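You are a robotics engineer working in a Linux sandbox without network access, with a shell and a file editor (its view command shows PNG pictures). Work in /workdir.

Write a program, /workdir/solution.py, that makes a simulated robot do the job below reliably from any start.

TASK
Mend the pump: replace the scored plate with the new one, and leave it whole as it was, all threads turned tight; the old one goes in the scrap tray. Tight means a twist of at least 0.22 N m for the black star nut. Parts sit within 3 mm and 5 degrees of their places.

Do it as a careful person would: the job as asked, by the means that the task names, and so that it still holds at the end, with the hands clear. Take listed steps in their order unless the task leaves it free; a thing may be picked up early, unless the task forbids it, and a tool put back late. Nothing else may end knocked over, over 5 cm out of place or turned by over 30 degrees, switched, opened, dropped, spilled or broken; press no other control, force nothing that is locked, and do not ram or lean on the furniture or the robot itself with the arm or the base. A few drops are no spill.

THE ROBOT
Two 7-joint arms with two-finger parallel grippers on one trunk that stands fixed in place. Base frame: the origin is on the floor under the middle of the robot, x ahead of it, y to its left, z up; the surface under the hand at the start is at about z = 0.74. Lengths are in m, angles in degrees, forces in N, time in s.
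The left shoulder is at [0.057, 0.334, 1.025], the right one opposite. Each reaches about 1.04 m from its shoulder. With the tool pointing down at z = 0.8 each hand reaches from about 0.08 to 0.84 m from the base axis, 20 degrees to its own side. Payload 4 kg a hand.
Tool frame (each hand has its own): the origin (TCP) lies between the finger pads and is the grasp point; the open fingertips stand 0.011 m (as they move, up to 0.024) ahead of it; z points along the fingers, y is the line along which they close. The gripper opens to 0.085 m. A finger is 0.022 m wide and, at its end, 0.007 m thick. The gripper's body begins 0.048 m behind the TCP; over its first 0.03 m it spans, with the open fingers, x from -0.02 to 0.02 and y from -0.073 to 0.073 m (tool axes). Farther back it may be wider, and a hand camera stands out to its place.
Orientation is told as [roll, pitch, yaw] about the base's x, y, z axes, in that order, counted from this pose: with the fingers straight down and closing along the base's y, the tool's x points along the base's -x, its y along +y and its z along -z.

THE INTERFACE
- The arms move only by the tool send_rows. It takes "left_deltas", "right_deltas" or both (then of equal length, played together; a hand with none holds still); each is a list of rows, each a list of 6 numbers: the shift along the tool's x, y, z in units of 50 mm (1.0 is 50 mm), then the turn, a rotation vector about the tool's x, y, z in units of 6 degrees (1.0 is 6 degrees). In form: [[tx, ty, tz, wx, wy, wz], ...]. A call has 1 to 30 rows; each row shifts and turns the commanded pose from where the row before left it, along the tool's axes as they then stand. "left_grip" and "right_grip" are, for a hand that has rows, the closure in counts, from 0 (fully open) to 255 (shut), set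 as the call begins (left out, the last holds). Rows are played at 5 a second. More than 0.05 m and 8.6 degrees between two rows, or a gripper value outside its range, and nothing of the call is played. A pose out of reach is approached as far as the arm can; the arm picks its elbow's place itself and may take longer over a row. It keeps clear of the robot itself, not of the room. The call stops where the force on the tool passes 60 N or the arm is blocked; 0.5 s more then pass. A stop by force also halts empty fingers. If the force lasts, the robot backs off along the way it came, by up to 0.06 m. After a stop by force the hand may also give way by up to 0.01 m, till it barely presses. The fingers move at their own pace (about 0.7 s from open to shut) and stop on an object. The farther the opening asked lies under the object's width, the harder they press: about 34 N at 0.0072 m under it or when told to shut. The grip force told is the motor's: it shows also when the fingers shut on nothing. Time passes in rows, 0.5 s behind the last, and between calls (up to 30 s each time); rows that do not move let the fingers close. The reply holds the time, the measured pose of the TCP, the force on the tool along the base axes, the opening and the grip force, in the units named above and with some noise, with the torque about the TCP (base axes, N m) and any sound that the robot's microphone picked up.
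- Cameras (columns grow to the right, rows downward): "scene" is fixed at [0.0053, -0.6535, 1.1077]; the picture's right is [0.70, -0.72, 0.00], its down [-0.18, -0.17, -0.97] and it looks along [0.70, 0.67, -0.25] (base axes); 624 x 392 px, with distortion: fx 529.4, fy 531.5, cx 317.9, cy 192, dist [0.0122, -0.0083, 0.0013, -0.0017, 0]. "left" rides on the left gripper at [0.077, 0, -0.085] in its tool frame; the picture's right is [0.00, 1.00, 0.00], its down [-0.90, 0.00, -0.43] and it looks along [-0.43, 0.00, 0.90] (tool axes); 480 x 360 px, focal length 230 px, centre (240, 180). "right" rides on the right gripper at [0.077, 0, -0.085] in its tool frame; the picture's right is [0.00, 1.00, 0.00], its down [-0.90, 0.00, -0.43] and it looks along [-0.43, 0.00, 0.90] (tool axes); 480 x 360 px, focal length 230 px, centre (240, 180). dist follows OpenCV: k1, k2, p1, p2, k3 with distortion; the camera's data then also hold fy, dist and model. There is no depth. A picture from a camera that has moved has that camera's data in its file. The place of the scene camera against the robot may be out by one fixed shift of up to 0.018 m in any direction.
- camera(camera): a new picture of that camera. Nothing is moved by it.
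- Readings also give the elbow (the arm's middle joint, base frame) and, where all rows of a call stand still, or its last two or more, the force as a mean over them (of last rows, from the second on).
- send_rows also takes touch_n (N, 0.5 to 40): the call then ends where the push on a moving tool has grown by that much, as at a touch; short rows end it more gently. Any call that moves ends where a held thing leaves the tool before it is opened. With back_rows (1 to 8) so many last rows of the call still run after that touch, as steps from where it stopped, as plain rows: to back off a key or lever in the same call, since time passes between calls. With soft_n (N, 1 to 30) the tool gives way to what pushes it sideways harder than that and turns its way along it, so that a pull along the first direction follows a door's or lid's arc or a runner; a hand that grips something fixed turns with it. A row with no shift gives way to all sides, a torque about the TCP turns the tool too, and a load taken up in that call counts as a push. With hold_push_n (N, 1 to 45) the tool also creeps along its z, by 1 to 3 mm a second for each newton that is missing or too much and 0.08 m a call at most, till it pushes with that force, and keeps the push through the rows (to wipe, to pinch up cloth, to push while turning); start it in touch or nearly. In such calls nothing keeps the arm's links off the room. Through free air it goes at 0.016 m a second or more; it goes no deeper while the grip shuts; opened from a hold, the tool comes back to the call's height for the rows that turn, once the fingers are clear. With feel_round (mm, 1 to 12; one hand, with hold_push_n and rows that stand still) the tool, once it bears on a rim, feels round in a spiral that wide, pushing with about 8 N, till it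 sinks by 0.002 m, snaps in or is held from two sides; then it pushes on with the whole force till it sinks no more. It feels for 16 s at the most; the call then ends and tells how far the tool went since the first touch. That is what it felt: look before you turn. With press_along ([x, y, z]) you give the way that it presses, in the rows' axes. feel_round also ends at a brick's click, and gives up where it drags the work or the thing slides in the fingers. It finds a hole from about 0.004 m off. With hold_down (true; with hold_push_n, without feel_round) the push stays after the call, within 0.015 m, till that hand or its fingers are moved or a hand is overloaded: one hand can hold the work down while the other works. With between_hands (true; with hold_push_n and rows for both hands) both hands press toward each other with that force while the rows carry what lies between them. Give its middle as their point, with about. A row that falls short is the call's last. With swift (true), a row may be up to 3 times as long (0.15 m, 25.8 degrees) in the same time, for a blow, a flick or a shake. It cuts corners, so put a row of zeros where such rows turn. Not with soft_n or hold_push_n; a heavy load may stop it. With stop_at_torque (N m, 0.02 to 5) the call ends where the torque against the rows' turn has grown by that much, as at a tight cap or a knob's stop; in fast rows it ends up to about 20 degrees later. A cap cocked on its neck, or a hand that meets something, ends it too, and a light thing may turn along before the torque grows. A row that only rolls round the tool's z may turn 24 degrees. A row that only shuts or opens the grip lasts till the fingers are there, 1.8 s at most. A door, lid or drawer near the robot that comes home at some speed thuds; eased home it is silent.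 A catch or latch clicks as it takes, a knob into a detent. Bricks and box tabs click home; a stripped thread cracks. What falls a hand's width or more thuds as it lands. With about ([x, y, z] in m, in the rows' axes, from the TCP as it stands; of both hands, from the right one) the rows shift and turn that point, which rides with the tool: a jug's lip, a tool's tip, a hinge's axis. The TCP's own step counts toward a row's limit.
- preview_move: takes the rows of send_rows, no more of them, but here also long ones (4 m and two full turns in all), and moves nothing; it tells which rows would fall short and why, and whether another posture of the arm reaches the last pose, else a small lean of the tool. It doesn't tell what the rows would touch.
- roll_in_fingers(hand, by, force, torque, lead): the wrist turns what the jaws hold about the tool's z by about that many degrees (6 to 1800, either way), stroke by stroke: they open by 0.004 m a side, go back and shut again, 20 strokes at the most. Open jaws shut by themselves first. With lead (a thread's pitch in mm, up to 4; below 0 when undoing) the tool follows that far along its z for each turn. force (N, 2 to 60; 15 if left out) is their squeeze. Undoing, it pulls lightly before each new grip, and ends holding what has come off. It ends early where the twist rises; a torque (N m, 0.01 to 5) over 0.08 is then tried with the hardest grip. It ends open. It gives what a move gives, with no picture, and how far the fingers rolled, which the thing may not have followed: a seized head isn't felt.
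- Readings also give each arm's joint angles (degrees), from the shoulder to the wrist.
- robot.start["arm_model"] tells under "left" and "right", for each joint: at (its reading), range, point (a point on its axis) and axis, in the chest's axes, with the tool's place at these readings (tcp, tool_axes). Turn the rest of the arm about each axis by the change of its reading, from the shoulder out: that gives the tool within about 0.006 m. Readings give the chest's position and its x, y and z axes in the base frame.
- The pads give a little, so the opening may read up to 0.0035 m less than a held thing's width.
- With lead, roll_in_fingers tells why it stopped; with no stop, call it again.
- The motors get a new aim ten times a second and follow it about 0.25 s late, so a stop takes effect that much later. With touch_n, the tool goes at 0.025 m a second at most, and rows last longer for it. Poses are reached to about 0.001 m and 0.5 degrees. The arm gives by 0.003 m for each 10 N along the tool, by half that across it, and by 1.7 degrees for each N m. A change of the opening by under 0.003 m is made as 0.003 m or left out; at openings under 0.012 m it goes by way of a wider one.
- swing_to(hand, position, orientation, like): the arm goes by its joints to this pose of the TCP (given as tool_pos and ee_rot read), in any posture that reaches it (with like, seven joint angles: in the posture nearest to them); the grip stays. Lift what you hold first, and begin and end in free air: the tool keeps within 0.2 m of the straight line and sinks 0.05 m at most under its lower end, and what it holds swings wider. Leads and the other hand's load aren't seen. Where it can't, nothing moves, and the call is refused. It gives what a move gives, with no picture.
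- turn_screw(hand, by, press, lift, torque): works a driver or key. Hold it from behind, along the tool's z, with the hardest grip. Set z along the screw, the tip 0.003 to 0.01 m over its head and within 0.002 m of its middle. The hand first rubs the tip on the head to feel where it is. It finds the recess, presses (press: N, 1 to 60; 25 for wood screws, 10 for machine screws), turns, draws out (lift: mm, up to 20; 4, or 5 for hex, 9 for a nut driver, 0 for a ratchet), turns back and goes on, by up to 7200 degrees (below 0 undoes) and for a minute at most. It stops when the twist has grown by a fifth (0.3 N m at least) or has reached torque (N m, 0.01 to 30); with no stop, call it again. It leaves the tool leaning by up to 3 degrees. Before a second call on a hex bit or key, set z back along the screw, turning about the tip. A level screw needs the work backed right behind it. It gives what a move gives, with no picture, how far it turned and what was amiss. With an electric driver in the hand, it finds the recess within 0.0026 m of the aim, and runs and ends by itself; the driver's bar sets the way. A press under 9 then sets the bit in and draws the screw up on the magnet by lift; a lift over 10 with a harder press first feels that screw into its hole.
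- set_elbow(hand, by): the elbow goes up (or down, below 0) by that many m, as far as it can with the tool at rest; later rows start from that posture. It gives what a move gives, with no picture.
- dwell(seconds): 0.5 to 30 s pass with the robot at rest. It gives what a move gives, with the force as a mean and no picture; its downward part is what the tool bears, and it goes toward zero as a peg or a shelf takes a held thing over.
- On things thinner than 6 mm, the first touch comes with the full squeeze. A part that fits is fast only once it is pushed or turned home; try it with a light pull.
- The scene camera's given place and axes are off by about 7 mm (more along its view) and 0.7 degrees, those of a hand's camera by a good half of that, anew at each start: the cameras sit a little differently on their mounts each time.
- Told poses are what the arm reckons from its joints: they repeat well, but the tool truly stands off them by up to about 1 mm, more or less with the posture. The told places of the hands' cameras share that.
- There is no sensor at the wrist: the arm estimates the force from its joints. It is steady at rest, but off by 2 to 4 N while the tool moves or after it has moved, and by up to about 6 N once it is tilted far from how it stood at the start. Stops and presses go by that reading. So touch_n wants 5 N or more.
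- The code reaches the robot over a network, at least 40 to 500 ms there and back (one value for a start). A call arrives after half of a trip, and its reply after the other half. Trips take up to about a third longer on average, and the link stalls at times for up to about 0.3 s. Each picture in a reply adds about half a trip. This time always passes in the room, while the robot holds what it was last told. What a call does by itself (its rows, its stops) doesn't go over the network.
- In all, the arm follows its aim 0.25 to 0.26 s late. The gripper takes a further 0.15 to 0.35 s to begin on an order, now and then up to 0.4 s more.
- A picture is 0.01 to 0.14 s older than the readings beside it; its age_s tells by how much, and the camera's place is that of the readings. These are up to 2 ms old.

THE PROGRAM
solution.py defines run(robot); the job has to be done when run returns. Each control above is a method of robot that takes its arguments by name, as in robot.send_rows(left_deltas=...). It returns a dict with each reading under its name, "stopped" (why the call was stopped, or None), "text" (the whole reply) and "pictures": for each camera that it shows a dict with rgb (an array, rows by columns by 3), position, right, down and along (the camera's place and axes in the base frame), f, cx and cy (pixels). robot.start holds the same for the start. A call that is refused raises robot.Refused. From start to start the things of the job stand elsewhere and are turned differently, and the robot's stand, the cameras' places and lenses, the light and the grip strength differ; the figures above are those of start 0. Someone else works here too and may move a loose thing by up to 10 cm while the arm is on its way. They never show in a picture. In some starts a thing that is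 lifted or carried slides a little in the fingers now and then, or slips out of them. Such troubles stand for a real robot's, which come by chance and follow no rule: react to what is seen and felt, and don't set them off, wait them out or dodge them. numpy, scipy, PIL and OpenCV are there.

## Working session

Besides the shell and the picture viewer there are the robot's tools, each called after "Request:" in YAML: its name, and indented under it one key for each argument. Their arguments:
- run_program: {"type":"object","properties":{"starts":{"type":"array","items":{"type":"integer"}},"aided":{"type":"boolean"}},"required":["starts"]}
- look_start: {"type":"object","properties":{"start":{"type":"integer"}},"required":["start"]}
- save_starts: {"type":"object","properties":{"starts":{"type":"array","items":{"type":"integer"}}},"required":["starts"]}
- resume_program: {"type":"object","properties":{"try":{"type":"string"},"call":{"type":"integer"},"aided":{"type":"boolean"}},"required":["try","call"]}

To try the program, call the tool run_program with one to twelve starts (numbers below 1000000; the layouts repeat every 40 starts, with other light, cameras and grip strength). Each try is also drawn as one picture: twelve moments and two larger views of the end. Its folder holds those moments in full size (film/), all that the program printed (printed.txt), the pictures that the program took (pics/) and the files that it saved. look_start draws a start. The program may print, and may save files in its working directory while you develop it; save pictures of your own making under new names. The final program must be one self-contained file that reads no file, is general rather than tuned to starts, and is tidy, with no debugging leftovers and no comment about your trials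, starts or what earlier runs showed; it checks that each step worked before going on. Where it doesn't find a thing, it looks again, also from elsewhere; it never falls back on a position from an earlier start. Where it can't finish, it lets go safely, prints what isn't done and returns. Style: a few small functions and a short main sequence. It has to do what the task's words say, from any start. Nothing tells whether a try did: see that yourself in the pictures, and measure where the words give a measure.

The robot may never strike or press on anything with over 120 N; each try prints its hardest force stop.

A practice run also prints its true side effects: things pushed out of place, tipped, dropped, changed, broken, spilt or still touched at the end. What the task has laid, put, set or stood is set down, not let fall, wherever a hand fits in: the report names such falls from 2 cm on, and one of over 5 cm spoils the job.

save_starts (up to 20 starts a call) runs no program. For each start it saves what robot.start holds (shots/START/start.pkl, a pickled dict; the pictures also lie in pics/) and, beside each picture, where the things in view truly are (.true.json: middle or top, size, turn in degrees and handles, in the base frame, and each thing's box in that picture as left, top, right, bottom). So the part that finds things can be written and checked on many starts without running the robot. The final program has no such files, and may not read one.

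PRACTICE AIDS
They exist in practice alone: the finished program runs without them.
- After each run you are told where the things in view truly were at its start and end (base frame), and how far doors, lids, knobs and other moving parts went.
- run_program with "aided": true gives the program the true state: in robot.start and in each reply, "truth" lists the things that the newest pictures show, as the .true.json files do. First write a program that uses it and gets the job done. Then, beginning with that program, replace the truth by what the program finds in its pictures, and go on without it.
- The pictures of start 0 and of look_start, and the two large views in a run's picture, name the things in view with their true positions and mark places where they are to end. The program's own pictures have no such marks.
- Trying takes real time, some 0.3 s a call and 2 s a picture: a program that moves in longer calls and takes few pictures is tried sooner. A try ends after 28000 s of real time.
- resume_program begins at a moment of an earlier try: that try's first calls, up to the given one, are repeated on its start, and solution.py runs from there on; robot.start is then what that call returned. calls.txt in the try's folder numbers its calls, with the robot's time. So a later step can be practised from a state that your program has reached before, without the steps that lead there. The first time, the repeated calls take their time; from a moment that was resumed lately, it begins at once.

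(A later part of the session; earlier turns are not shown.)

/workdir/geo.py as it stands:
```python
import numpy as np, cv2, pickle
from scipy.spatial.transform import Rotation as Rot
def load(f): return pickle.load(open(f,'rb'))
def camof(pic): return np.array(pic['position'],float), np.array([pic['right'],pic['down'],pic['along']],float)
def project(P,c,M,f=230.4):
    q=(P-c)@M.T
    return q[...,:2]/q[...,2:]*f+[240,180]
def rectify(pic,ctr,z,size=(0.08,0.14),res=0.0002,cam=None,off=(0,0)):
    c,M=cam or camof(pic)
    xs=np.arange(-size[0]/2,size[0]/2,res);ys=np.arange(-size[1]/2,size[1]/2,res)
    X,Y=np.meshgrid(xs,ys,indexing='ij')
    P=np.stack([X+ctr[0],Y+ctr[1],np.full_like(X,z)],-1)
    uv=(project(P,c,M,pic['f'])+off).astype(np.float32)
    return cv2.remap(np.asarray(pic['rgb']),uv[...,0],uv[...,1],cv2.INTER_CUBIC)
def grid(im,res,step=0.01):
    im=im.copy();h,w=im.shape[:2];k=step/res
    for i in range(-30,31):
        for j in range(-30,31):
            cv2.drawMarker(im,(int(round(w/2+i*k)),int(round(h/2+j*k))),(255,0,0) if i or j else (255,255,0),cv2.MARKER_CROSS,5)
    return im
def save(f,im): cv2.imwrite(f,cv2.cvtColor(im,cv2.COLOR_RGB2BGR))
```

View /workdir/v/a.png

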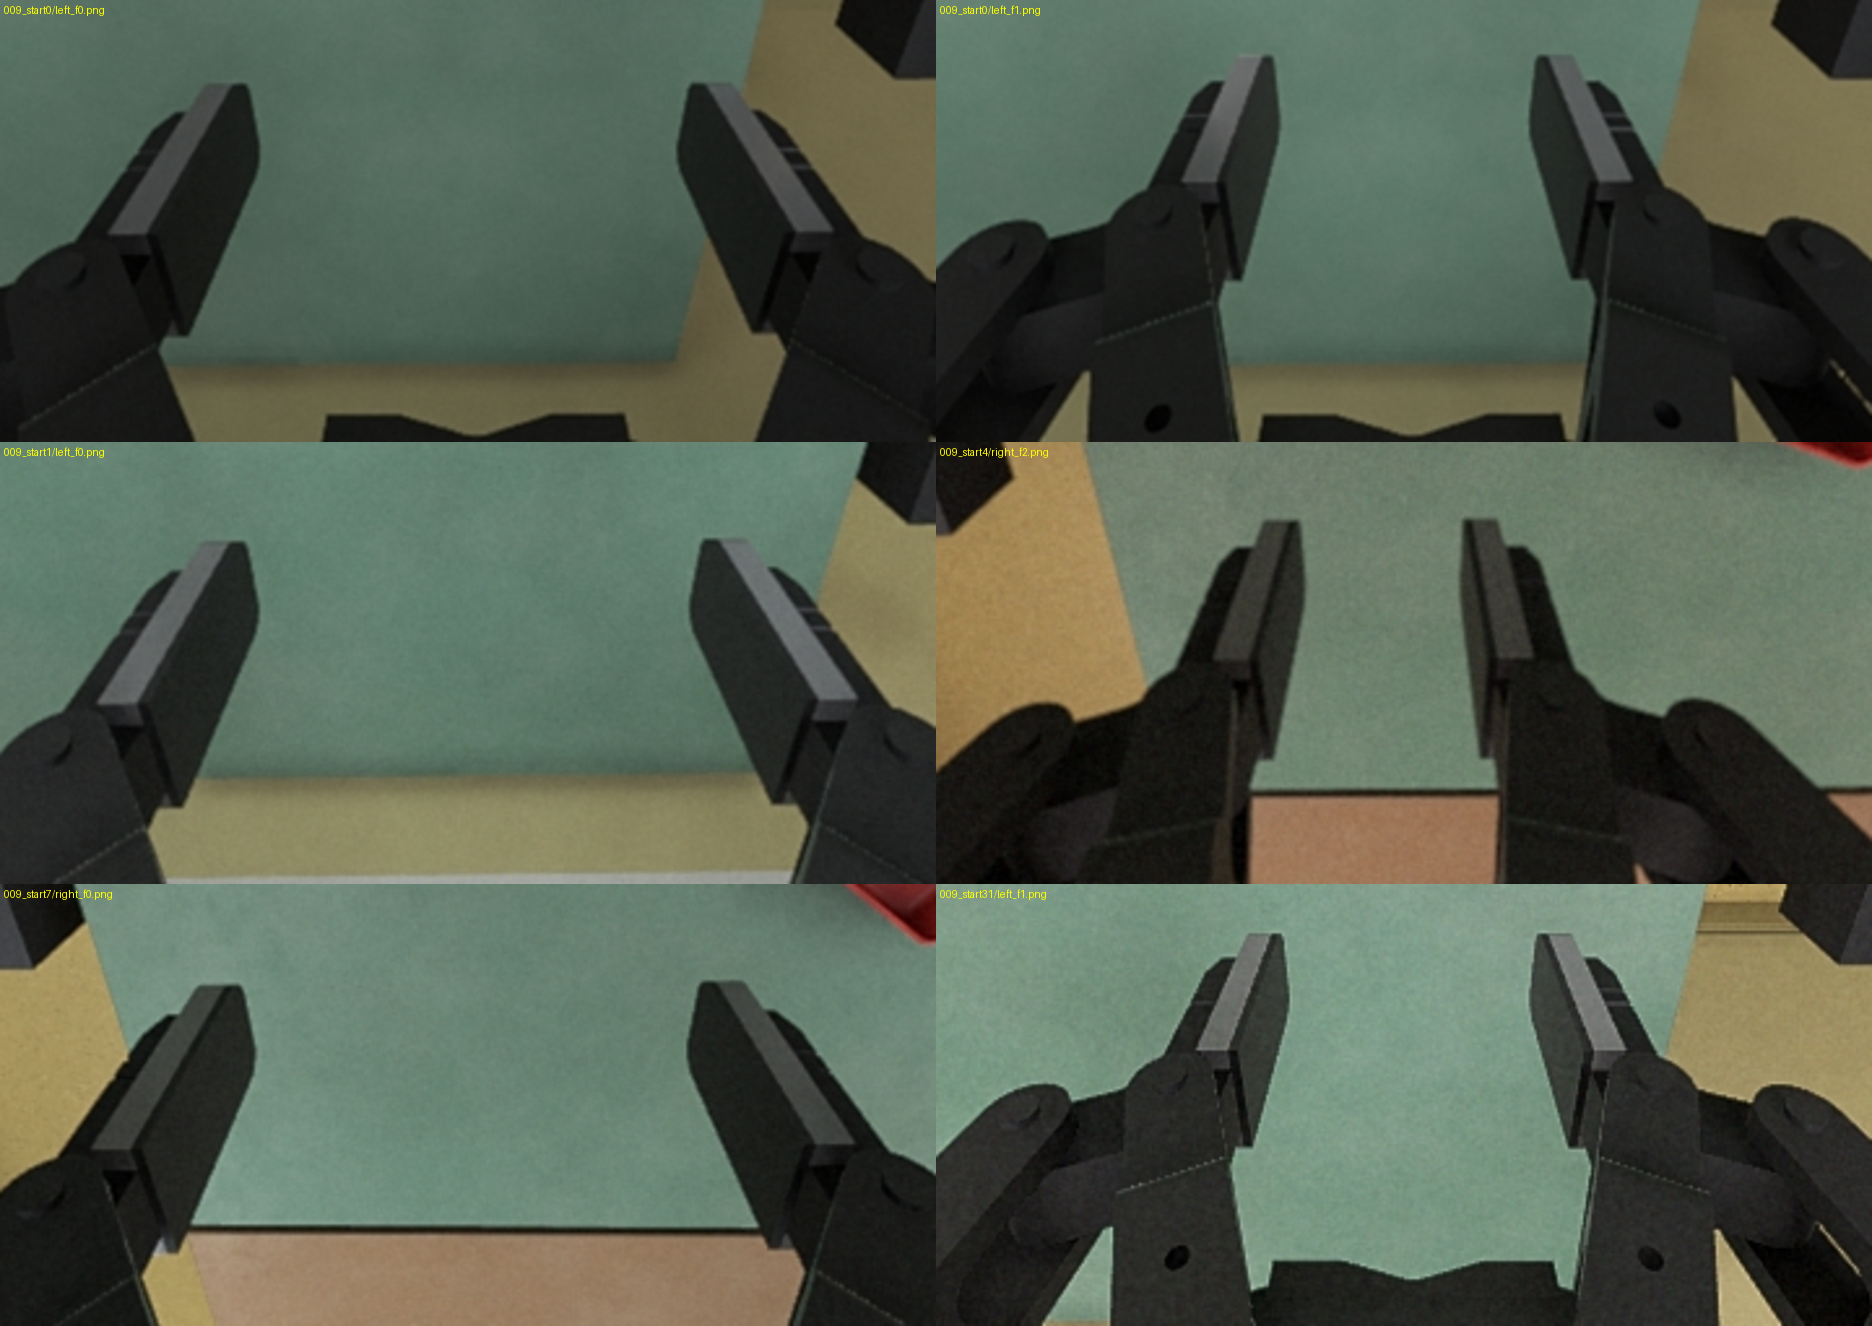

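```bash
cd /workdir; cat >> geo.py <<'E'
from scipy.optimize import least_squares
from scipy.ndimage import map_coordinates
def loop(xy,z,step=0.0015):
    xy=np.asarray(xy,float);c=np.vstack([xy,xy[:1]]);s=np.r_[0,np.cumsum(np.linalg.norm(np.diff(c,axis=0),axis=1))]
    n=max(8,int(s[-1]/step));t=(np.arange(n)+.5)*s[-1]/n
    f=lambda t:np.c_[np.interp(t%s[-1],s,c[:,0]),np.interp(t%s[-1],s,c[:,1]),np.full(len(t),z)]
    T=f(t+2e-4)-f(t-2e-4)
    return np.hstack([f(t),T/np.linalg.norm(T,axis=1,keepdims=True)])
TH=np.linspace(0,2*np.pi,240,endpoint=False)
def star(r,a=0,n=0,c=(0,0),ph=0): return np.c_[np.cos(TH),np.sin(TH)]*(r+a*np.cos(n*(TH-ph)))[:,None]+c
def box(l,w,r=0,c=(0,0)): 
    t=TH+0.001
    return np.c_[np.sign(np.cos(t))*(l/2-r)+r*np.cos(t),np.sign(np.sin(t))*(w/2-r)+r*np.sin(t)]+c
def seg(a,b,n):
    a,b=np.array(a,float),np.array(b,float);t=np.linspace(0,1,n)[:,None]
    return np.hstack([a+(b-a)*t,np.tile((b-a)/np.linalg.norm(b-a),(n,1))])
def place(E,p,rv):
    R=Rot.from_rotvec(rv).as_matrix();return np.hstack([E[:,:3]@R.T+p,E[:,3:]@R.T])
def corr(d,x):
    c,M=camof(d['pic']);R=d['R']
    return c+R@x[:3], Rot.from_rotvec(x[3:6]).as_matrix()@M
def edges(img,uv,nrm,r):
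    s=np.arange(-r-1,r+1.01,0.5)
    tan=nrm[:,::-1]*[1,-1]
    prof=0
    for k in (-0.7,0,0.7):
        q=(uv[:,None]+tan[:,None]*k+s[None,:,None]*nrm[:,None]).astype(np.float32)
        prof=prof+cv2.remap(img,q[...,0],q[...,1],cv2.INTER_CUBIC,borderMode=cv2.BORDER_REPLICATE)/3
    g=np.linalg.norm(prof[:,2:]-prof[:,:-2],axis=2);s=s[1:-1]
    pk=(g[:,1:-1]>=g[:,:-2])&(g[:,1:-1]>=g[:,2:])
    sc=g[:,1:-1]*pk*np.exp(-0.5*(s[1:-1]/r)**2)
    i=sc.argmax(1)+1;j=np.arange(len(uv))
    a,b,c=g[j,i-1],g[j,i],g[j,i+1]
    off=s[i]+0.25*(a-c)/np.minimum(a-2*b+c,-1e-6)
    ok=(uv[:,0]>2)&(uv[:,0]<477)&(uv[:,1]>2)&(uv[:,1]<357)&(sc.max(1)>0)
    return np.where(ok,off,0),b*ok
def fit(model,x0,scale,imgs,radii=(6,4,2,2,1.5),prior=None,gmin=15):
    # model(x)->list of (uv, uv2) per image
    x=np.array(x0,float)
    for r in radii:
        T=[]
        for (uv,uv2),img in zip(model(x),imgs):
            t=uv2-uv;n=t[:,::-1]*[1,-1]/np.linalg.norm(t,axis=1,keepdims=True)
            off,g=edges(img,uv,n,r);T.append((uv+off[:,None]*n,n,np.minimum(g/gmin,1)**2))
        def res(y):
            return np.concatenate([w*((uv-q)*n).sum(1) for (uv,_),(q,n,w) in zip(model(y*scale),T)]+[(y-np.array(x0)/scale)*(1e-3 if prior is None else prior)])
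        x=least_squares(res,x/scale,loss='cauchy',f_scale=max(0.3,r/5),max_nfev=15).x*scale
    rs=[(((uv-q)*n).sum(1),w) for (uv,_),(q,n,w) in zip(model(x),T)]
    return x,rs
def pr(E,cam): return project(E[:,:3],*cam),project(E[:,:3]+1e-4*E[:,3:],*cam)
def img32(d): return np.asarray(d['pic']['rgb']).astype(np.float32)
def overlay(d,uv,k=3,col=(255,0,0),im=None):
    if im is None: im=cv2.resize(np.asarray(d['pic']['rgb']),None,fx=k,fy=k,interpolation=cv2.INTER_CUBIC)
    for u,v in uv:
        if abs(u)<1e4 and abs(v)<1e4: cv2.circle(im,(int((u+.5)*k*16-8),int((v+.5)*k*16-8)),12,col,-1,cv2.LINE_AA,4)
    return im
E
cat > ba.py <<'E'
from geo import *
import json
np.set_printoptions(suppress=True,precision=2,linewidth=200)
def visible(E,c,ctr):
    # crude: hide points whose ray passes through pump body boxes
    ok=np.ones(len(E),bool)
    for z,(lx,ly0,ly1) in ((0.76,(0.042,-0.125,0.07)),(0.775,(0.042,-0.125,0.07)),(0.79,(0.042,-0.125,0.07)),(0.80,(0.055,-0.07,0.07)),(0.82,(0.032,-0.07,0.07)),(0.84,(0.032,-0.07,0.07)),(0.86,(0.032,-0.07,0.07)),(0.872,(0.02,-0.07,0.07))):
        t=(z-E[:,2])/(c[2]-E[:,2]);q=E[:,:2]+(c[:2]-E[:,:2])*t[:,None]-ctr[:2]
        ok&=~((abs(q[:,0])<lx)&(q[:,1]>ly0)&(q[:,1]<ly1))
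    return ok
def fingers(uv): return (uv[:,1]>218)&(abs(uv[:,0]-240)>76)|(uv[:,1]>345)
def holes(y0,h,z,pitch):
    E=[]
    for i in range(-4,5):
        for j in range(16):
            if abs(i)==4 and j in(0,15): continue
            x,y=i*pitch,y0+(j-7.5)*pitch
            E+=[[x+h,y,z,0,1,0],[x-h,y,z,0,-1,0],[x,y+h,z,-1,0,0],[x,y-h,z,1,0,0]]
    return np.array(E)
def nuts(r=0.0158,a=0.0015,z=0.871):
    return np.vstack([loop(star(rr,aa,6,(0,y)),z,0.002)[:n] for y in(-0.05,0.05) for rr,aa,n in((r,a,48),(0.0033,0,8))])
def run(D,side):
    ds=[load(f'{D}/{side}_p{k}.pkl') for k in range(6)]
    ctr=np.array(json.load(open(f"shots/{int(D.split('start')[1])%40}/pics/000_scene.true.json"))['things'][0]['centre'])
    ctr=[np.array(t['centre']) for d in ds for t in d['truth'] if t['name']=='scored plate'][0]*[1,1,0]
    imgs=[img32(d) for d in ds]
    N=nuts()
    keepn=[~fingers(pr(place(N,ctr,[0,0,0]),camof(d['pic']))[0]) for d in ds]
    m1=lambda x:[pr(place(N,ctr,[0,0,0])[k],corr(d,np.r_[x,0,0,0])) for d,k in zip(ds,keepn)]
    x,_=fit(m1,np.zeros(3),1e-3,imgs,(10,8,5,3,2))
    H=holes(-0.035,0.0016,0.752,0.0127)
    keep=[visible(place(H,ctr,[0,0,0]),camof(d['pic'])[0],ctr)&~fingers(pr(place(H,ctr,[0,0,0]),camof(d['pic']))[0]) for d in ds]
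    def m2(x):
        E=place(holes(x[9],x[10],x[11],x[12]),ctr+[x[6],x[7],0],[0,0,x[8]]);Nn=place(nuts(x[13],x[14]),ctr+[x[6],x[7],0],[0,0,x[8]])
        return [pr(np.vstack([E[k],Nn[kn]]),corr(d,x)) for d,k,kn in zip(ds,keep,keepn)]
    x0=np.r_[x,np.zeros(6),-0.035,0.0016,0.752,0.0127,0.0158,0.0015]
    prior=np.r_[np.full(6,0.01),0.01,0.01,0.01,0.01,1,0.01,10,0.01,0.01]
    x,rs=fit(m2,x0,1e-3,imgs,(3,3,3,2,2,1.5,1.5),prior)
    print(D,side,'t',x[:3]*1e3,'r',np.degrees(x[3:6]),'pump',x[6:8]*1e3,round(np.degrees(x[8]),2),'geom',x[9:]*1e3,'med',np.array([np.median(abs(r[w>.5])) for r,w in rs]))
    return x,ds,m2
if __name__=='__main__':
    out={}
    for s in (0,1,4,7,30,31):
        for side in('left','right'):
            x,ds,m=run(f'runs/009_start{s}',side);out[s,side]=x
            if s==0 and side=='left': save('v/a.png',np.vstack([np.hstack([overlay(ds[k],m(x)[k][0],2) for k in kk]) for kk in((0,1),(2,3))]))
    pickle.dump(out,open('ba.pkl','wb'))
E
time python3 ba.py
```

```text
runs/009_start0 left t [ 0.81 -1.23 -0.85] r [ 0.1  -0.59  0.05] pump [1.81 0.74] 0.04 geom [-35.42  -0.02 758.1   12.49  16.11   1.72] med [0.36 0.14 0.14 0.27 0.25 0.16]
runs/009_start0 right t [ 0.95  0.28 -1.16] r [ 0.24  0.3  -0.01] pump [0.43 0.05] -0.26 geom [-33.04   4.46 745.51  13.14  16.13   1.73] med [0.43 0.31 0.2  0.13 0.13 0.21]
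runs/009_start1 left t [ 0.38 -1.2   3.56] r [-0.22 -0.2  -0.25] pump [-1.13  0.78] 0.0 geom [-34.9    1.15 751.78  12.78  16.15   1.8 ] med [0.18 0.16 0.2  0.16 0.19 0.17]
runs/009_start1 right t [ 0.61 -0.34 -2.1 ] r [ 0.46  0.1  -0.07] pump [-0.22 -0.6 ] -0.21 geom [-35.06   1.44 753.25  12.71  16.12   1.7 ] med [0.15 0.42 0.24 0.17 0.13 0.16]
runs/009_start4 left t [ 3.44 -0.8   0.8 ] r [ 0.73 -0.15 -0.13] pump [ 2.1  -0.64] -0.16 geom [-37.97  -1.8  752.77  12.7   16.12   1.74] med [0.12 0.18 0.18 0.17 0.34 0.17]
runs/009_start4 right t [ 1.37  4.64 -3.39] r [-0.22 -0.09 -0.1 ] pump [ 0.89 -0.84] 0.1 geom [-34.35   1.64 751.19  12.73  15.99   1.74] med [0.28 0.26 0.2  0.17 0.23 0.15]
runs/009_start7 left t [-0.09 -0.46 -4.94] r [ 0.07 -0.18  0.57] pump [-0.45  1.53] -0.15 geom [-37.8    1.85 752.54  12.72  16.11   1.73] med [0.11 0.1  0.14 0.13 0.3  0.21]
runs/009_start7 right t [ 0.97 -0.41  5.03] r [ 0.16 -0.13 -0.22] pump [1.03 0.57] -0.12 geom [-36.23   0.8  749.42  12.9   16.1    1.74] med [0.41 0.38 0.22 0.13 0.13 0.19]
runs/009_start30 left t [ 1.73  3.53 -0.66] r [ 0.14 -0.11  0.27] pump [ 0.04 -2.03] -0.12 geom [-33.6    1.68 749.45  12.84  16.29   1.72] med [0.34 0.1  0.27 0.33 0.22 0.26]
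runs/009_start30 right t [ 0.4  -1.03  1.04] r [ 0.06 -0.33  0.03] pump [ 0.26 -0.63] 0.16 geom [-34.35  -0.02 759.37  12.33  16.13   1.72] med [0.15 0.26 0.33 0.18 0.14 0.21]
runs/009_start31 left t [ 1.44 -0.73 -4.72] r [-0.21  0.05  0.14] pump [1.37 1.37] 0.13 geom [-37.57   1.94 752.68  12.71  16.15   1.74] med [0.14 0.33 0.13 0.18 0.16 0.16]
runs/009_start31 right t [ 1.32  1.93 -3.77] r [ 0.34  0.38 -0.45] pump [-0.06 -0.78] -0.03 geom [-34.65   1.18 753.97  12.62  16.1    1.73] med [0.16 0.15 0.24 0.14 0.56 0.29]
real	0m14.215s
user	0m26.897s
sys	0m0.100s
```

View /workdir/v/a.png

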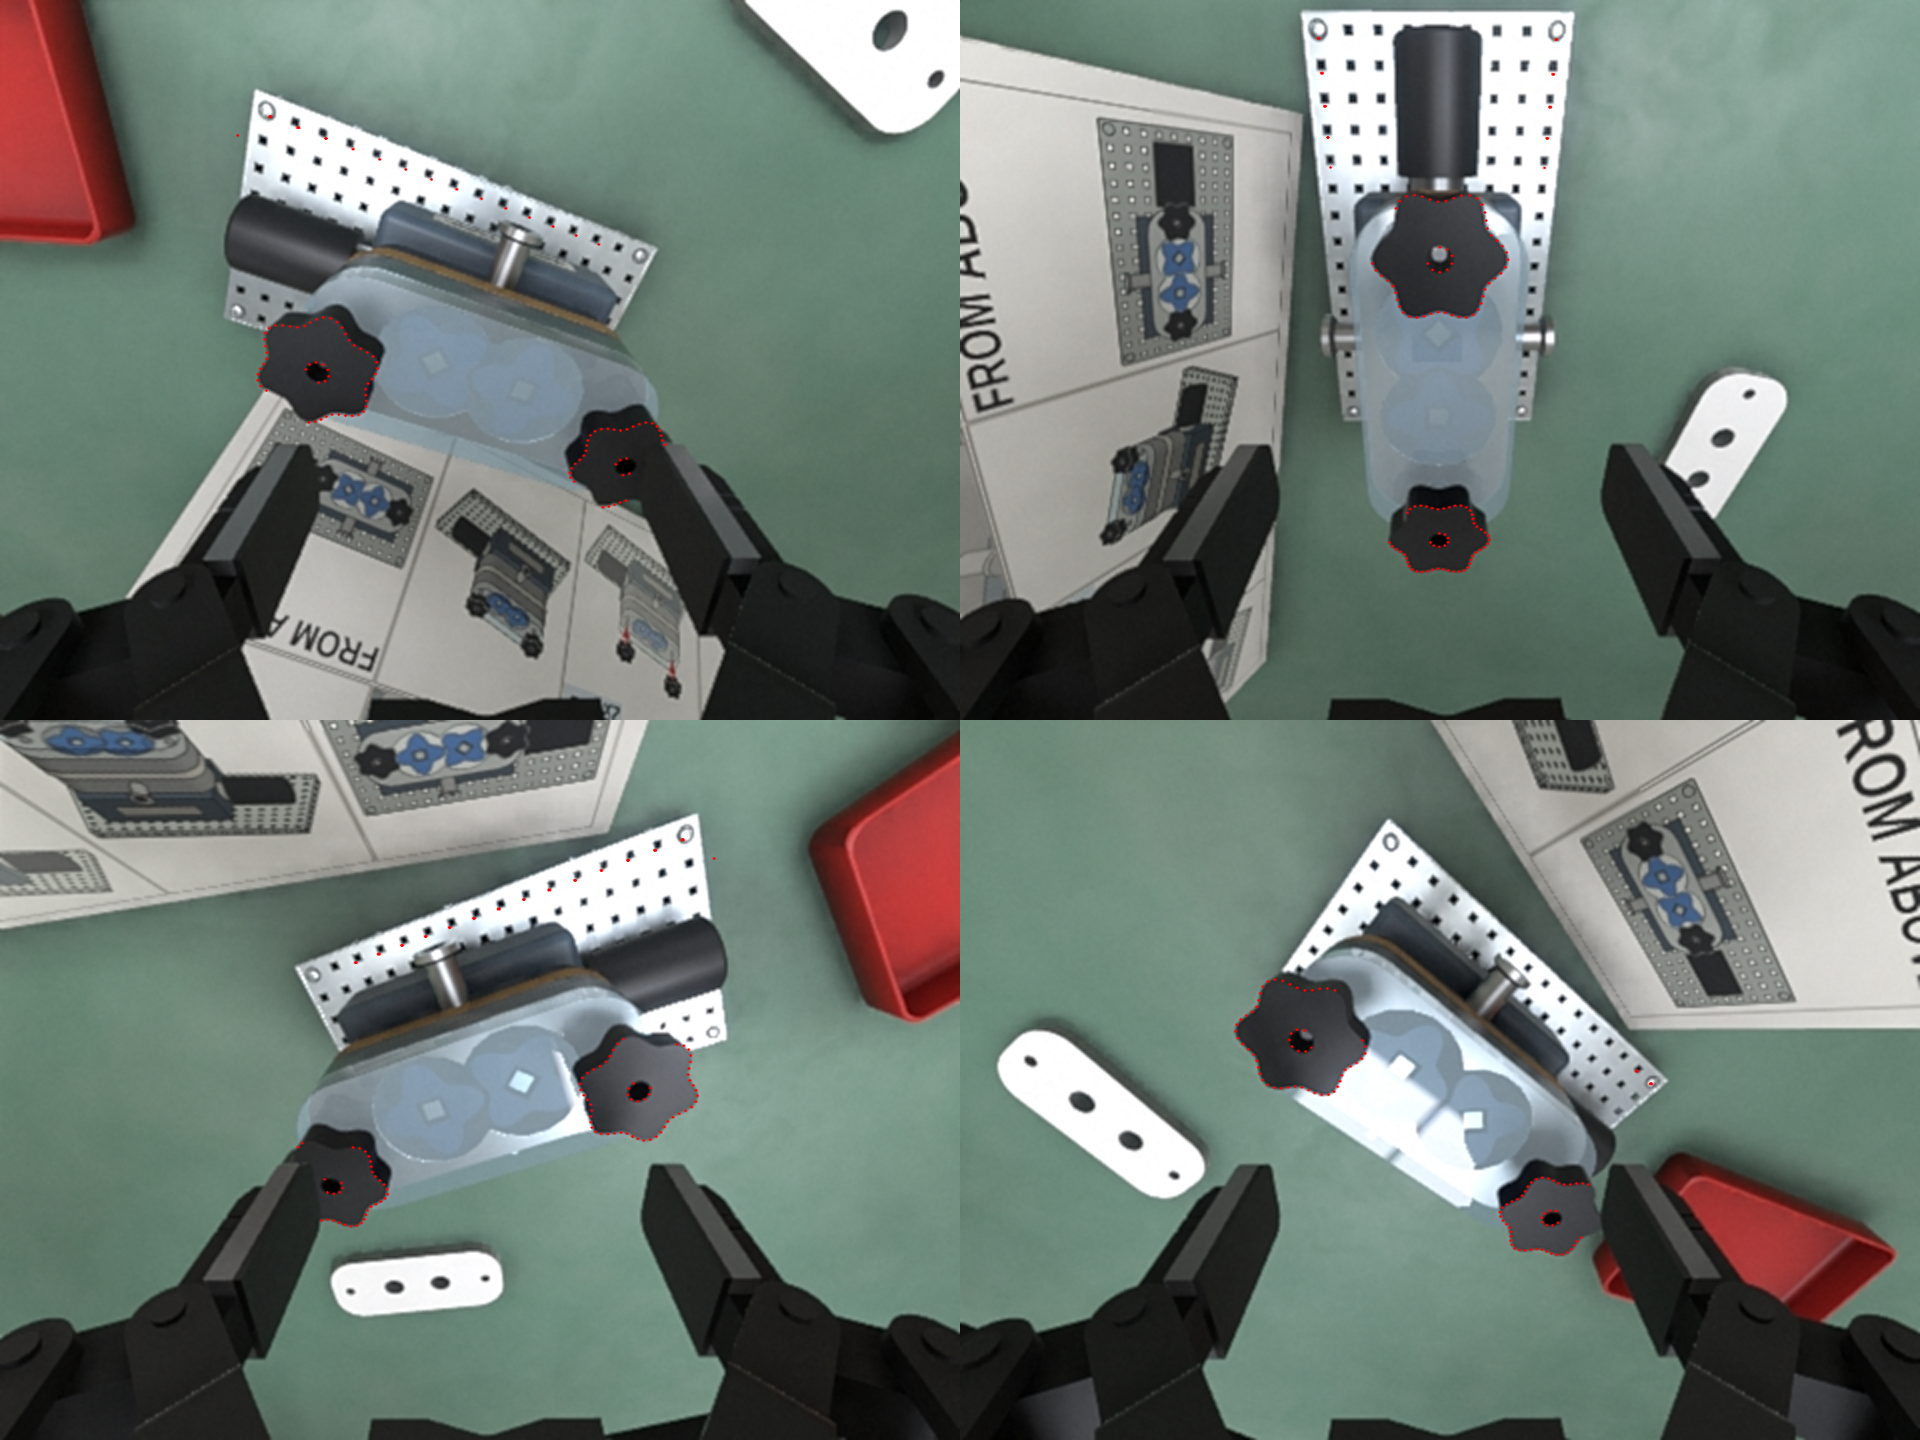

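```bash
cd /workdir; sed -i 's/-0.035/-0.025/g; s/r=0.0158,a=0.0015/r=0.0161,a=0.00173/; s/0.0158,0.0015/0.0161,0.00173/; s/(0.76,(0.042,-0.125,0.07)),(0.775,(0.042,-0.125,0.07)),(0.79,(0.042,-0.125,0.07))/(0.76,(0.038,-0.066,0.066)),(0.775,(0.019,-0.125,0.066)),(0.786,(0.038,-0.066,0.066)),(0.79,(0.012,-0.125,0.066))/; s/(0.80,(0.055,-0.07,0.07))/(0.80,(0.055,-0.01,0.01))/; s/0.032,-0.07,0.07/0.029,-0.064,0.064/g' ba.py; sed -i 's/x,rs=fit(m2,x0,1e-3,imgs,(3,3,3,2,2,1.5,1.5),prior)/prior[10]=30;prior[9]=3;prior[11]=1;x,rs=fit(m2,x0,1e-3,imgs,(2,2,2,2,1.5,1.5,1.5),prior);prior[9]=prior[11]=0.01;x,rs=fit(m2,x,1e-3,imgs,(1.5,1.5),prior)/' ba.py; python3 ba.py
```

```text
runs/009_start0 left t [ 0.95 -1.35 -0.74] r [ 0.17 -0.64  0.04] pump [1.8  0.75] 0.03 geom [-24.84   1.74 752.01  12.75  16.11   1.72] med [0.19 0.16 0.16 0.18 0.16 0.17]
runs/009_start0 right t [ 0.69 -0.02 -1.27] r [0.13 0.17 0.01] pump [0.31 0.07] -0.18 geom [-25.04   1.87 752.31  12.72  16.12   1.73] med [0.18 0.2  0.11 0.08 0.13 0.12]
runs/009_start1 left t [ 0.51 -1.37  3.6 ] r [-0.18 -0.25 -0.2 ] pump [-1.09  0.8 ] 0.14 geom [-25.08   1.77 752.56  12.72  16.1    1.73] med [0.09 0.14 0.14 0.13 0.16 0.14]
runs/009_start1 right t [ 0.54 -0.53 -2.13] r [ 0.43  0.03 -0.13] pump [-0.19 -0.6 ] -0.22 geom [-25.25   1.75 753.7   12.66  16.12   1.7 ] med [0.09 0.32 0.16 0.11 0.11 0.18]
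runs/009_start4 left t [ 3.41 -0.9   0.78] r [ 0.72 -0.19 -0.11] pump [ 2.1  -0.62] -0.09 geom [-25.16   1.78 752.86  12.71  16.12   1.74] med [0.13 0.16 0.11 0.14 0.17 0.13]
runs/009_start4 right t [ 1.73  4.16 -3.07] r [-0.06 -0.3  -0.17] pump [ 1.01 -0.89] 0.07 geom [-25.06   1.71 762.88  12.71  16.05   1.72] med [0.13 0.14 0.15 0.07 0.15 0.14]
runs/009_start7 left t [-0.38 -1.64 -5.2 ] r [-0.08 -0.61  0.85] pump [-0.43  1.53] 0.3 geom [-26.59   0.01 742.44  13.25  16.12   1.71] med [0.13 0.31 0.63 0.16 0.28 0.31]
runs/009_start7 right t [ 1.16 -0.55  5.15] r [ 0.23 -0.19 -0.31] pump [1.17 0.53] -0.13 geom [-24.87   1.84 753.51  12.65  16.13   1.73] med [0.18 0.3  0.21 0.17 0.21 0.15]
runs/009_start30 left t [ 2.18  3.42 -0.37] r [ 0.36 -0.13  0.36] pump [ 0.19 -1.88] -0.05 geom [-23.22   1.6  751.28  12.83  16.3    1.72] med [0.44 0.45 0.29 0.41 0.51 0.23]
runs/009_start30 right t [ 0.47 -1.23  1.11] r [ 0.09 -0.42 -0.05] pump [ 0.28 -0.64] 0.13 geom [-25.1    1.8  753.36  12.67  16.13   1.72] med [0.12 0.23 0.18 0.11 0.11 0.15]
runs/009_start31 left t [ 1.48 -0.82 -4.67] r [-0.18  0.02  0.11] pump [1.39 1.35] 0.12 geom [-24.85   1.94 752.65  12.7   16.17   1.79] med [0.09 0.23 0.13 0.11 0.14 0.19]
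runs/009_start31 right t [ 1.08  1.45 -3.93] r [ 0.21  0.2  -0.41] pump [ 0.13 -0.64] -0.22 geom [-24.9    1.81 752.76  12.68  16.1    1.74] med [0.1  0.15 0.17 0.08 0.07 0.11]
```

```bash
cd /workdir; cat > fing.py <<'E'
from geo import *
np.set_printoptions(suppress=True,precision=2,linewidth=200)
B=pickle.load(open('ba.pkl','rb'))
def tip(gap):
    s=0.635-(0.0853-gap)/0.1144
    return 0.011+0.0572*(np.sqrt(1-s*s)-0.773)
def pads(gap,t,hw=0.011,th=0.0065,L=0.0375,g0=0,g1=0):
    E=[]
    for s in(-1,1):
        y=s*(gap/2+g0);y1=s*(gap/2+g1)
        E+=[seg([hw,y+s*0.002,t],[hw,y+s*0.005,t],4),seg([0.006,y,t],[-0.006,y,t],6),seg([-hw,y,t-0.005],[-hw,y1,t-L+0.003],16),
            seg([hw,y+s*th,t-0.002],[hw,y1+s*th,t-0.008],5),seg([-hw,y1+s*0.0008,t-L],[-hw,y1+s*0.0025,t-L],2)]
    return np.vstack(E)
def toolcam(d,x):
    c,M=corr(d,x);return d['R'].T@(c-d['p']),M@d['R']
NOM=(np.array([0.077,0,-0.085]),np.array([[0,1,0],[-0.9034,0,-0.4288],[-0.4288,0,0.9034]]))
if __name__=='__main__':
  cs=[]
  for (s,side),x in B.items():
    ds=[load(f'runs/009_start{s}/{side}_f{k}.pkl') for k in range(3)]
    cs+=[toolcam(d,np.zeros(6)) for d in ds]
    def m(y): return [pr(pads(float(d['gap']),tip(float(d['gap']))+y[k],0.011+y[3],0.0065+y[4],0.0375+y[5],y[6],y[7])+[y[8],y[9],0,0,0,0],toolcam(d,x)) for k,d in enumerate(ds)]
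    y,rs=fit(m,np.zeros(10),1e-3,[img32(d) for d in ds],(5,4,3,2,1.5,1.5))
    print(s,side,'tip',y[:3]*1e3,'hw th L',y[3:6]*1e3,'g',y[6:8]*1e3,'xy',y[8:]*1e3,np.array([np.median(abs(r[w>.5])) for r,w in rs]),[float(d['gap']) for d in ds])
    if s==1 and side=='left': save('v/a.png',np.vstack([overlay(d,uv[0],5)[1000:1700,400:2000] for d,uv in zip(ds[:2],m(y))]))
  print(np.mean([c for c,M in cs],0)*1e3,np.std([c for c,M in cs],0)*1e3,np.mean([M for c,M in cs],0)*1000,np.std([M for c,M in cs],0)*1000)
E
python3 fing.py
```

```text
0 left tip [-1.16 -0.81 -0.47] hw th L [-1.22  1.61 -0.14] g [0.06 0.05] xy [-1.8  -1.63] [0.12 0.1  0.12] [0.0853, 0.0544, 0.0324]
0 right tip [-1.01 -0.81 -0.77] hw th L [-1.21  1.03 -0.46] g [-0.04 -0.02] xy [-0.48  0.45] [0.17 0.07 0.1 ] [0.0853, 0.0544, 0.0324]
1 left tip [-0.64 -0.31 -0.17] hw th L [-1.26  1.1  -0.32] g [-0.   -0.04] xy [-1.97  1.35] [0.12 0.06 0.1 ] [0.0852, 0.0544, 0.0324]
1 right tip [-2.39 -2.08 -2.05] hw th L [-1.24  0.85 -0.4 ] g [-0.02 -0.01] xy [-0.57 -0.42] [0.12 0.08 0.1 ] [0.0852, 0.0544, 0.0324]
4 left tip [-0.84 -0.58 -0.39] hw th L [-1.3   1.66 -0.18] g [-0.01 -0.03] xy [-0.02 -2.17] [0.08 0.09 0.13] [0.0853, 0.0543, 0.0325]
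4 right tip [-10.41 -10.49 -10.34] hw th L [ 2.84 -3.48 -8.13] g [0.04 0.02] xy [3.07 0.83] [0.07 0.08 0.07] [0.0853, 0.0543, 0.0325]
7 left tip [-1.17 -0.87 -0.69] hw th L [-1.24  1.36 -0.31] g [-0.1  -0.14] xy [-2.15  0.01] [0.07 0.1  0.11] [0.0851, 0.0543, 0.0325]
7 right tip [0.47 0.76 0.8 ] hw th L [-1.33  1.07 -0.46] g [-0.17 -0.14] xy [ 0.32 -0.18] [0.23 0.06 0.11] [0.0851, 0.0543, 0.0325]
30 left tip [-11.6  -11.61 -11.37] hw th L [-1.29 -4.2  -5.37] g [-0.28 -0.22] xy [2.11 0.08] [0.12 0.12 0.14] [0.0851, 0.0543, 0.0325]
30 right tip [-1.14 -1.08 -1.03] hw th L [-1.27  0.89 -0.65] g [-0.16 -0.14] xy [-0.81  0.1 ] [0.23 0.07 0.09] [0.0851, 0.0543, 0.0325]
31 left tip [-1.3  -1.15 -1.08] hw th L [-1.21  0.96 -0.51] g [-0.18 -0.14] xy [-1.49 -1.22] [0.11 0.07 0.12] [0.085, 0.0542, 0.0324]
31 right tip [-0.52 -0.32 -0.2 ] hw th L [-1.24  0.98 -0.64] g [-0.11 -0.09] xy [-0.02  0.19] [0.11 0.06 0.11] [0.085, 0.0542, 0.0324]
[ 76.71  -0.25 -84.06] [0.96 1.   0.75] [[  -0.26 1000.01    0.01]
 [-902.77   -0.23 -430.11]
 [-430.1    -0.13  902.77]] [[0.84 0.01 1.21]
 [0.48 0.86 1.05]
 [1.05 1.21 0.48]]
```

View /workdir/v/a.png

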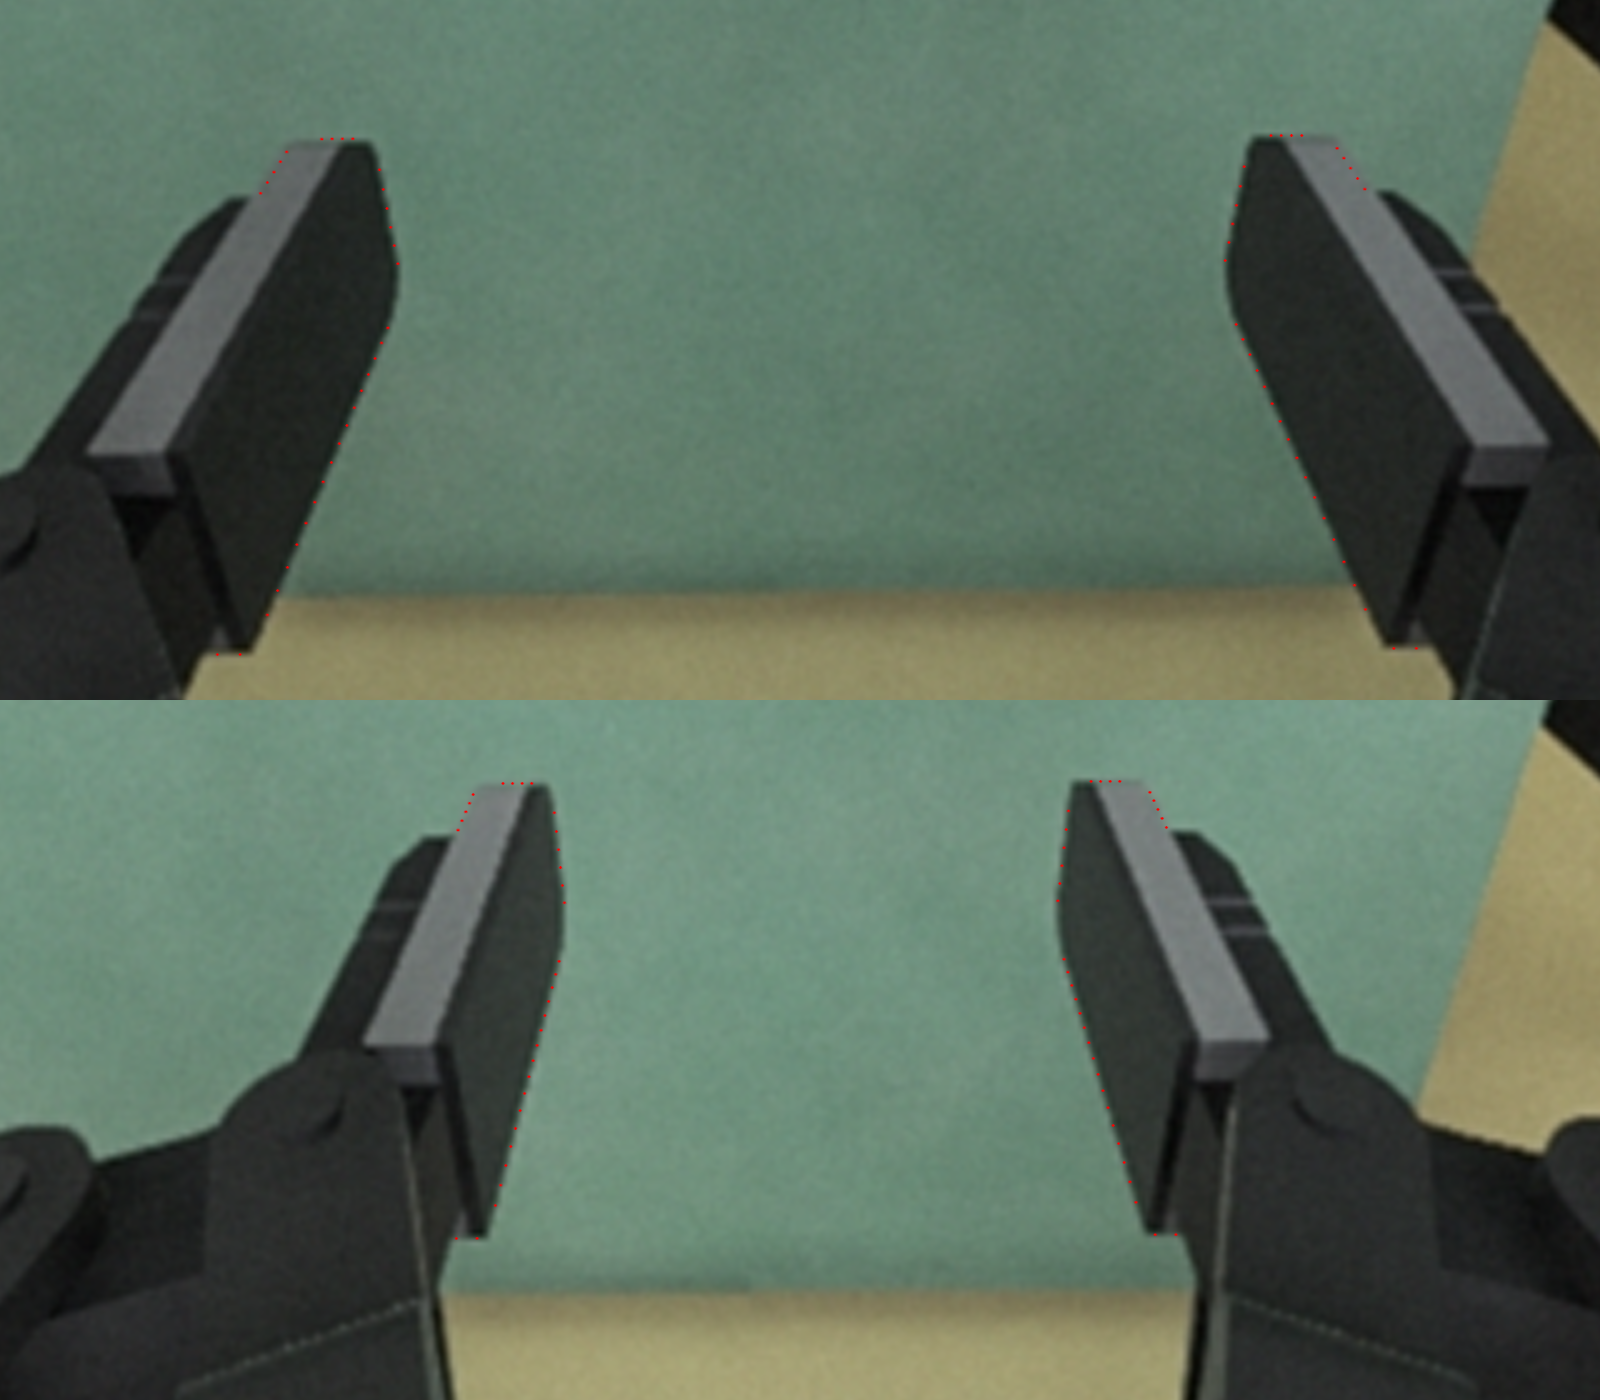

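```bash
cd /workdir; python3 - <<'E'
from fing import *
for s,side in ((0,'left'),(1,'left'),(4,'left'),(7,'right')):
    print(s,side)
    for n in ['f0','f1','p0','p1','p2','p3','p4','p5']:
        d=load(f'runs/009_start{s}/{side}_{n}.pkl');c,M=toolcam(d,np.zeros(6))
        print('  ',n,c*1e3,np.degrees(Rot.from_matrix(M.T@NOM[1]).as_rotvec()),d['pic']['age_s'],d['pic']['f'])
E
```

```text
0 left
   f0 [ 75.85  -1.9  -84.93] [-0.13 -0.05  0.02] 0.112 230.4
   f1 [ 75.85  -1.8  -84.93] [-0.13 -0.05  0.02] 0.091 230.4
   p0 [ 74.71   0.75 -84.13] [-0.   -0.05  0.01] 0.108 230.4
   p1 [ 75.56  -1.67 -84.83] [-0.1  -0.03  0.2 ] 0.106 230.4
   p2 [ 78.09  -1.46 -84.71] [-0.01 -0.15  0.16] 0.09 230.4
   p3 [ 78.72   0.56 -85.24] [-0.02 -0.17  0.06] 0.094 230.4
   p4 [ 77.1    2.06 -84.7 ] [ 0.11 -0.1   0.17] 0.113 230.4
   p5 [ 76.09  -1.67 -84.59] [-0.19 -0.03 -0.09] 0.114 230.4
1 left
   f0 [ 75.66   1.35 -84.67] [ 0.04 -0.06 -0.03] 0.034 230.4
   f1 [ 75.64   1.31 -84.57] [ 0.03 -0.09 -0.03] 0.044 230.4
   p0 [ 77.47   1.84 -84.53] [ 0.08 -0.1  -0.04] 0.024 230.4
   p1 [ 75.75   1.2  -84.86] [ 0.1  -0.07  0.04] 0.031 230.4
   p2 [ 75.09  -0.9  -84.73] [-0.02  0.01 -0.11] 0.051 230.4
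   p3 [ 76.79  -1.74 -84.4 ] [-0.07 -0.12 -0.04] 0.038 230.4
   p4 [ 78.22  -0.85 -85.04] [-0.   -0.1  -0.02] 0.034 230.4
   p5 [ 76.     0.97 -84.5 ] [-0.02 -0.1  -0.11] 0.054 230.4
4 left
   f0 [ 77.4   -2.06 -85.  ] [0.04 0.04 0.01] 0.028 230.4
   f1 [ 77.4   -2.06 -85.  ] [0.04 0.04 0.  ] 0.032 230.4
   p0 [ 75.13  -1.04 -84.5 ] [ 0.15 -0.09 -0.07] 0.047 230.4
   p1 [ 77.5   -1.77 -84.61] [ 0.06 -0.03  0.02] 0.038 230.4
   p2 [ 78.76   0.1  -84.58] [-0.05 -0.09  0.06] 0.022 230.4
   p3 [ 78.26   1.87 -84.86] [-0.03 -0.16  0.12] 0.036 230.4
   p4 [ 75.95   1.8  -85.06] [ 0.01 -0.23  0.14] 0.02 230.4
   p5 [ 77.15  -2.54 -84.91] [-0.04 -0.02 -0.16] 0.048 230.4
7 right
   f0 [ 77.35  -0.02 -83.64] [ 0.1  -0.07  0.01] 0.125 230.4
   f1 [ 77.45  -0.12 -83.64] [ 0.1  -0.07  0.01] 0.128 230.4
   p0 [ 77.16   0.   -82.3 ] [ 0.07 -0.1   0.05] 0.109 230.4
   p1 [ 77.05   0.29 -83.47] [ 0.08 -0.07 -0.04] 0.096 230.4
   p2 [ 76.73  -0.34 -83.87] [ 0.02 -0.15 -0.02] 0.103 230.4
   p3 [ 76.86  -0.02 -83.7 ] [ 0.01 -0.19 -0.08] 0.103 230.4
   p4 [ 76.81  -0.12 -82.97] [-0.06 -0.15 -0.02] 0.097 230.4
   p5 [ 77.6    0.16 -83.8 ] [ 0.04 -0.07  0.21] 0.121 230.4
```

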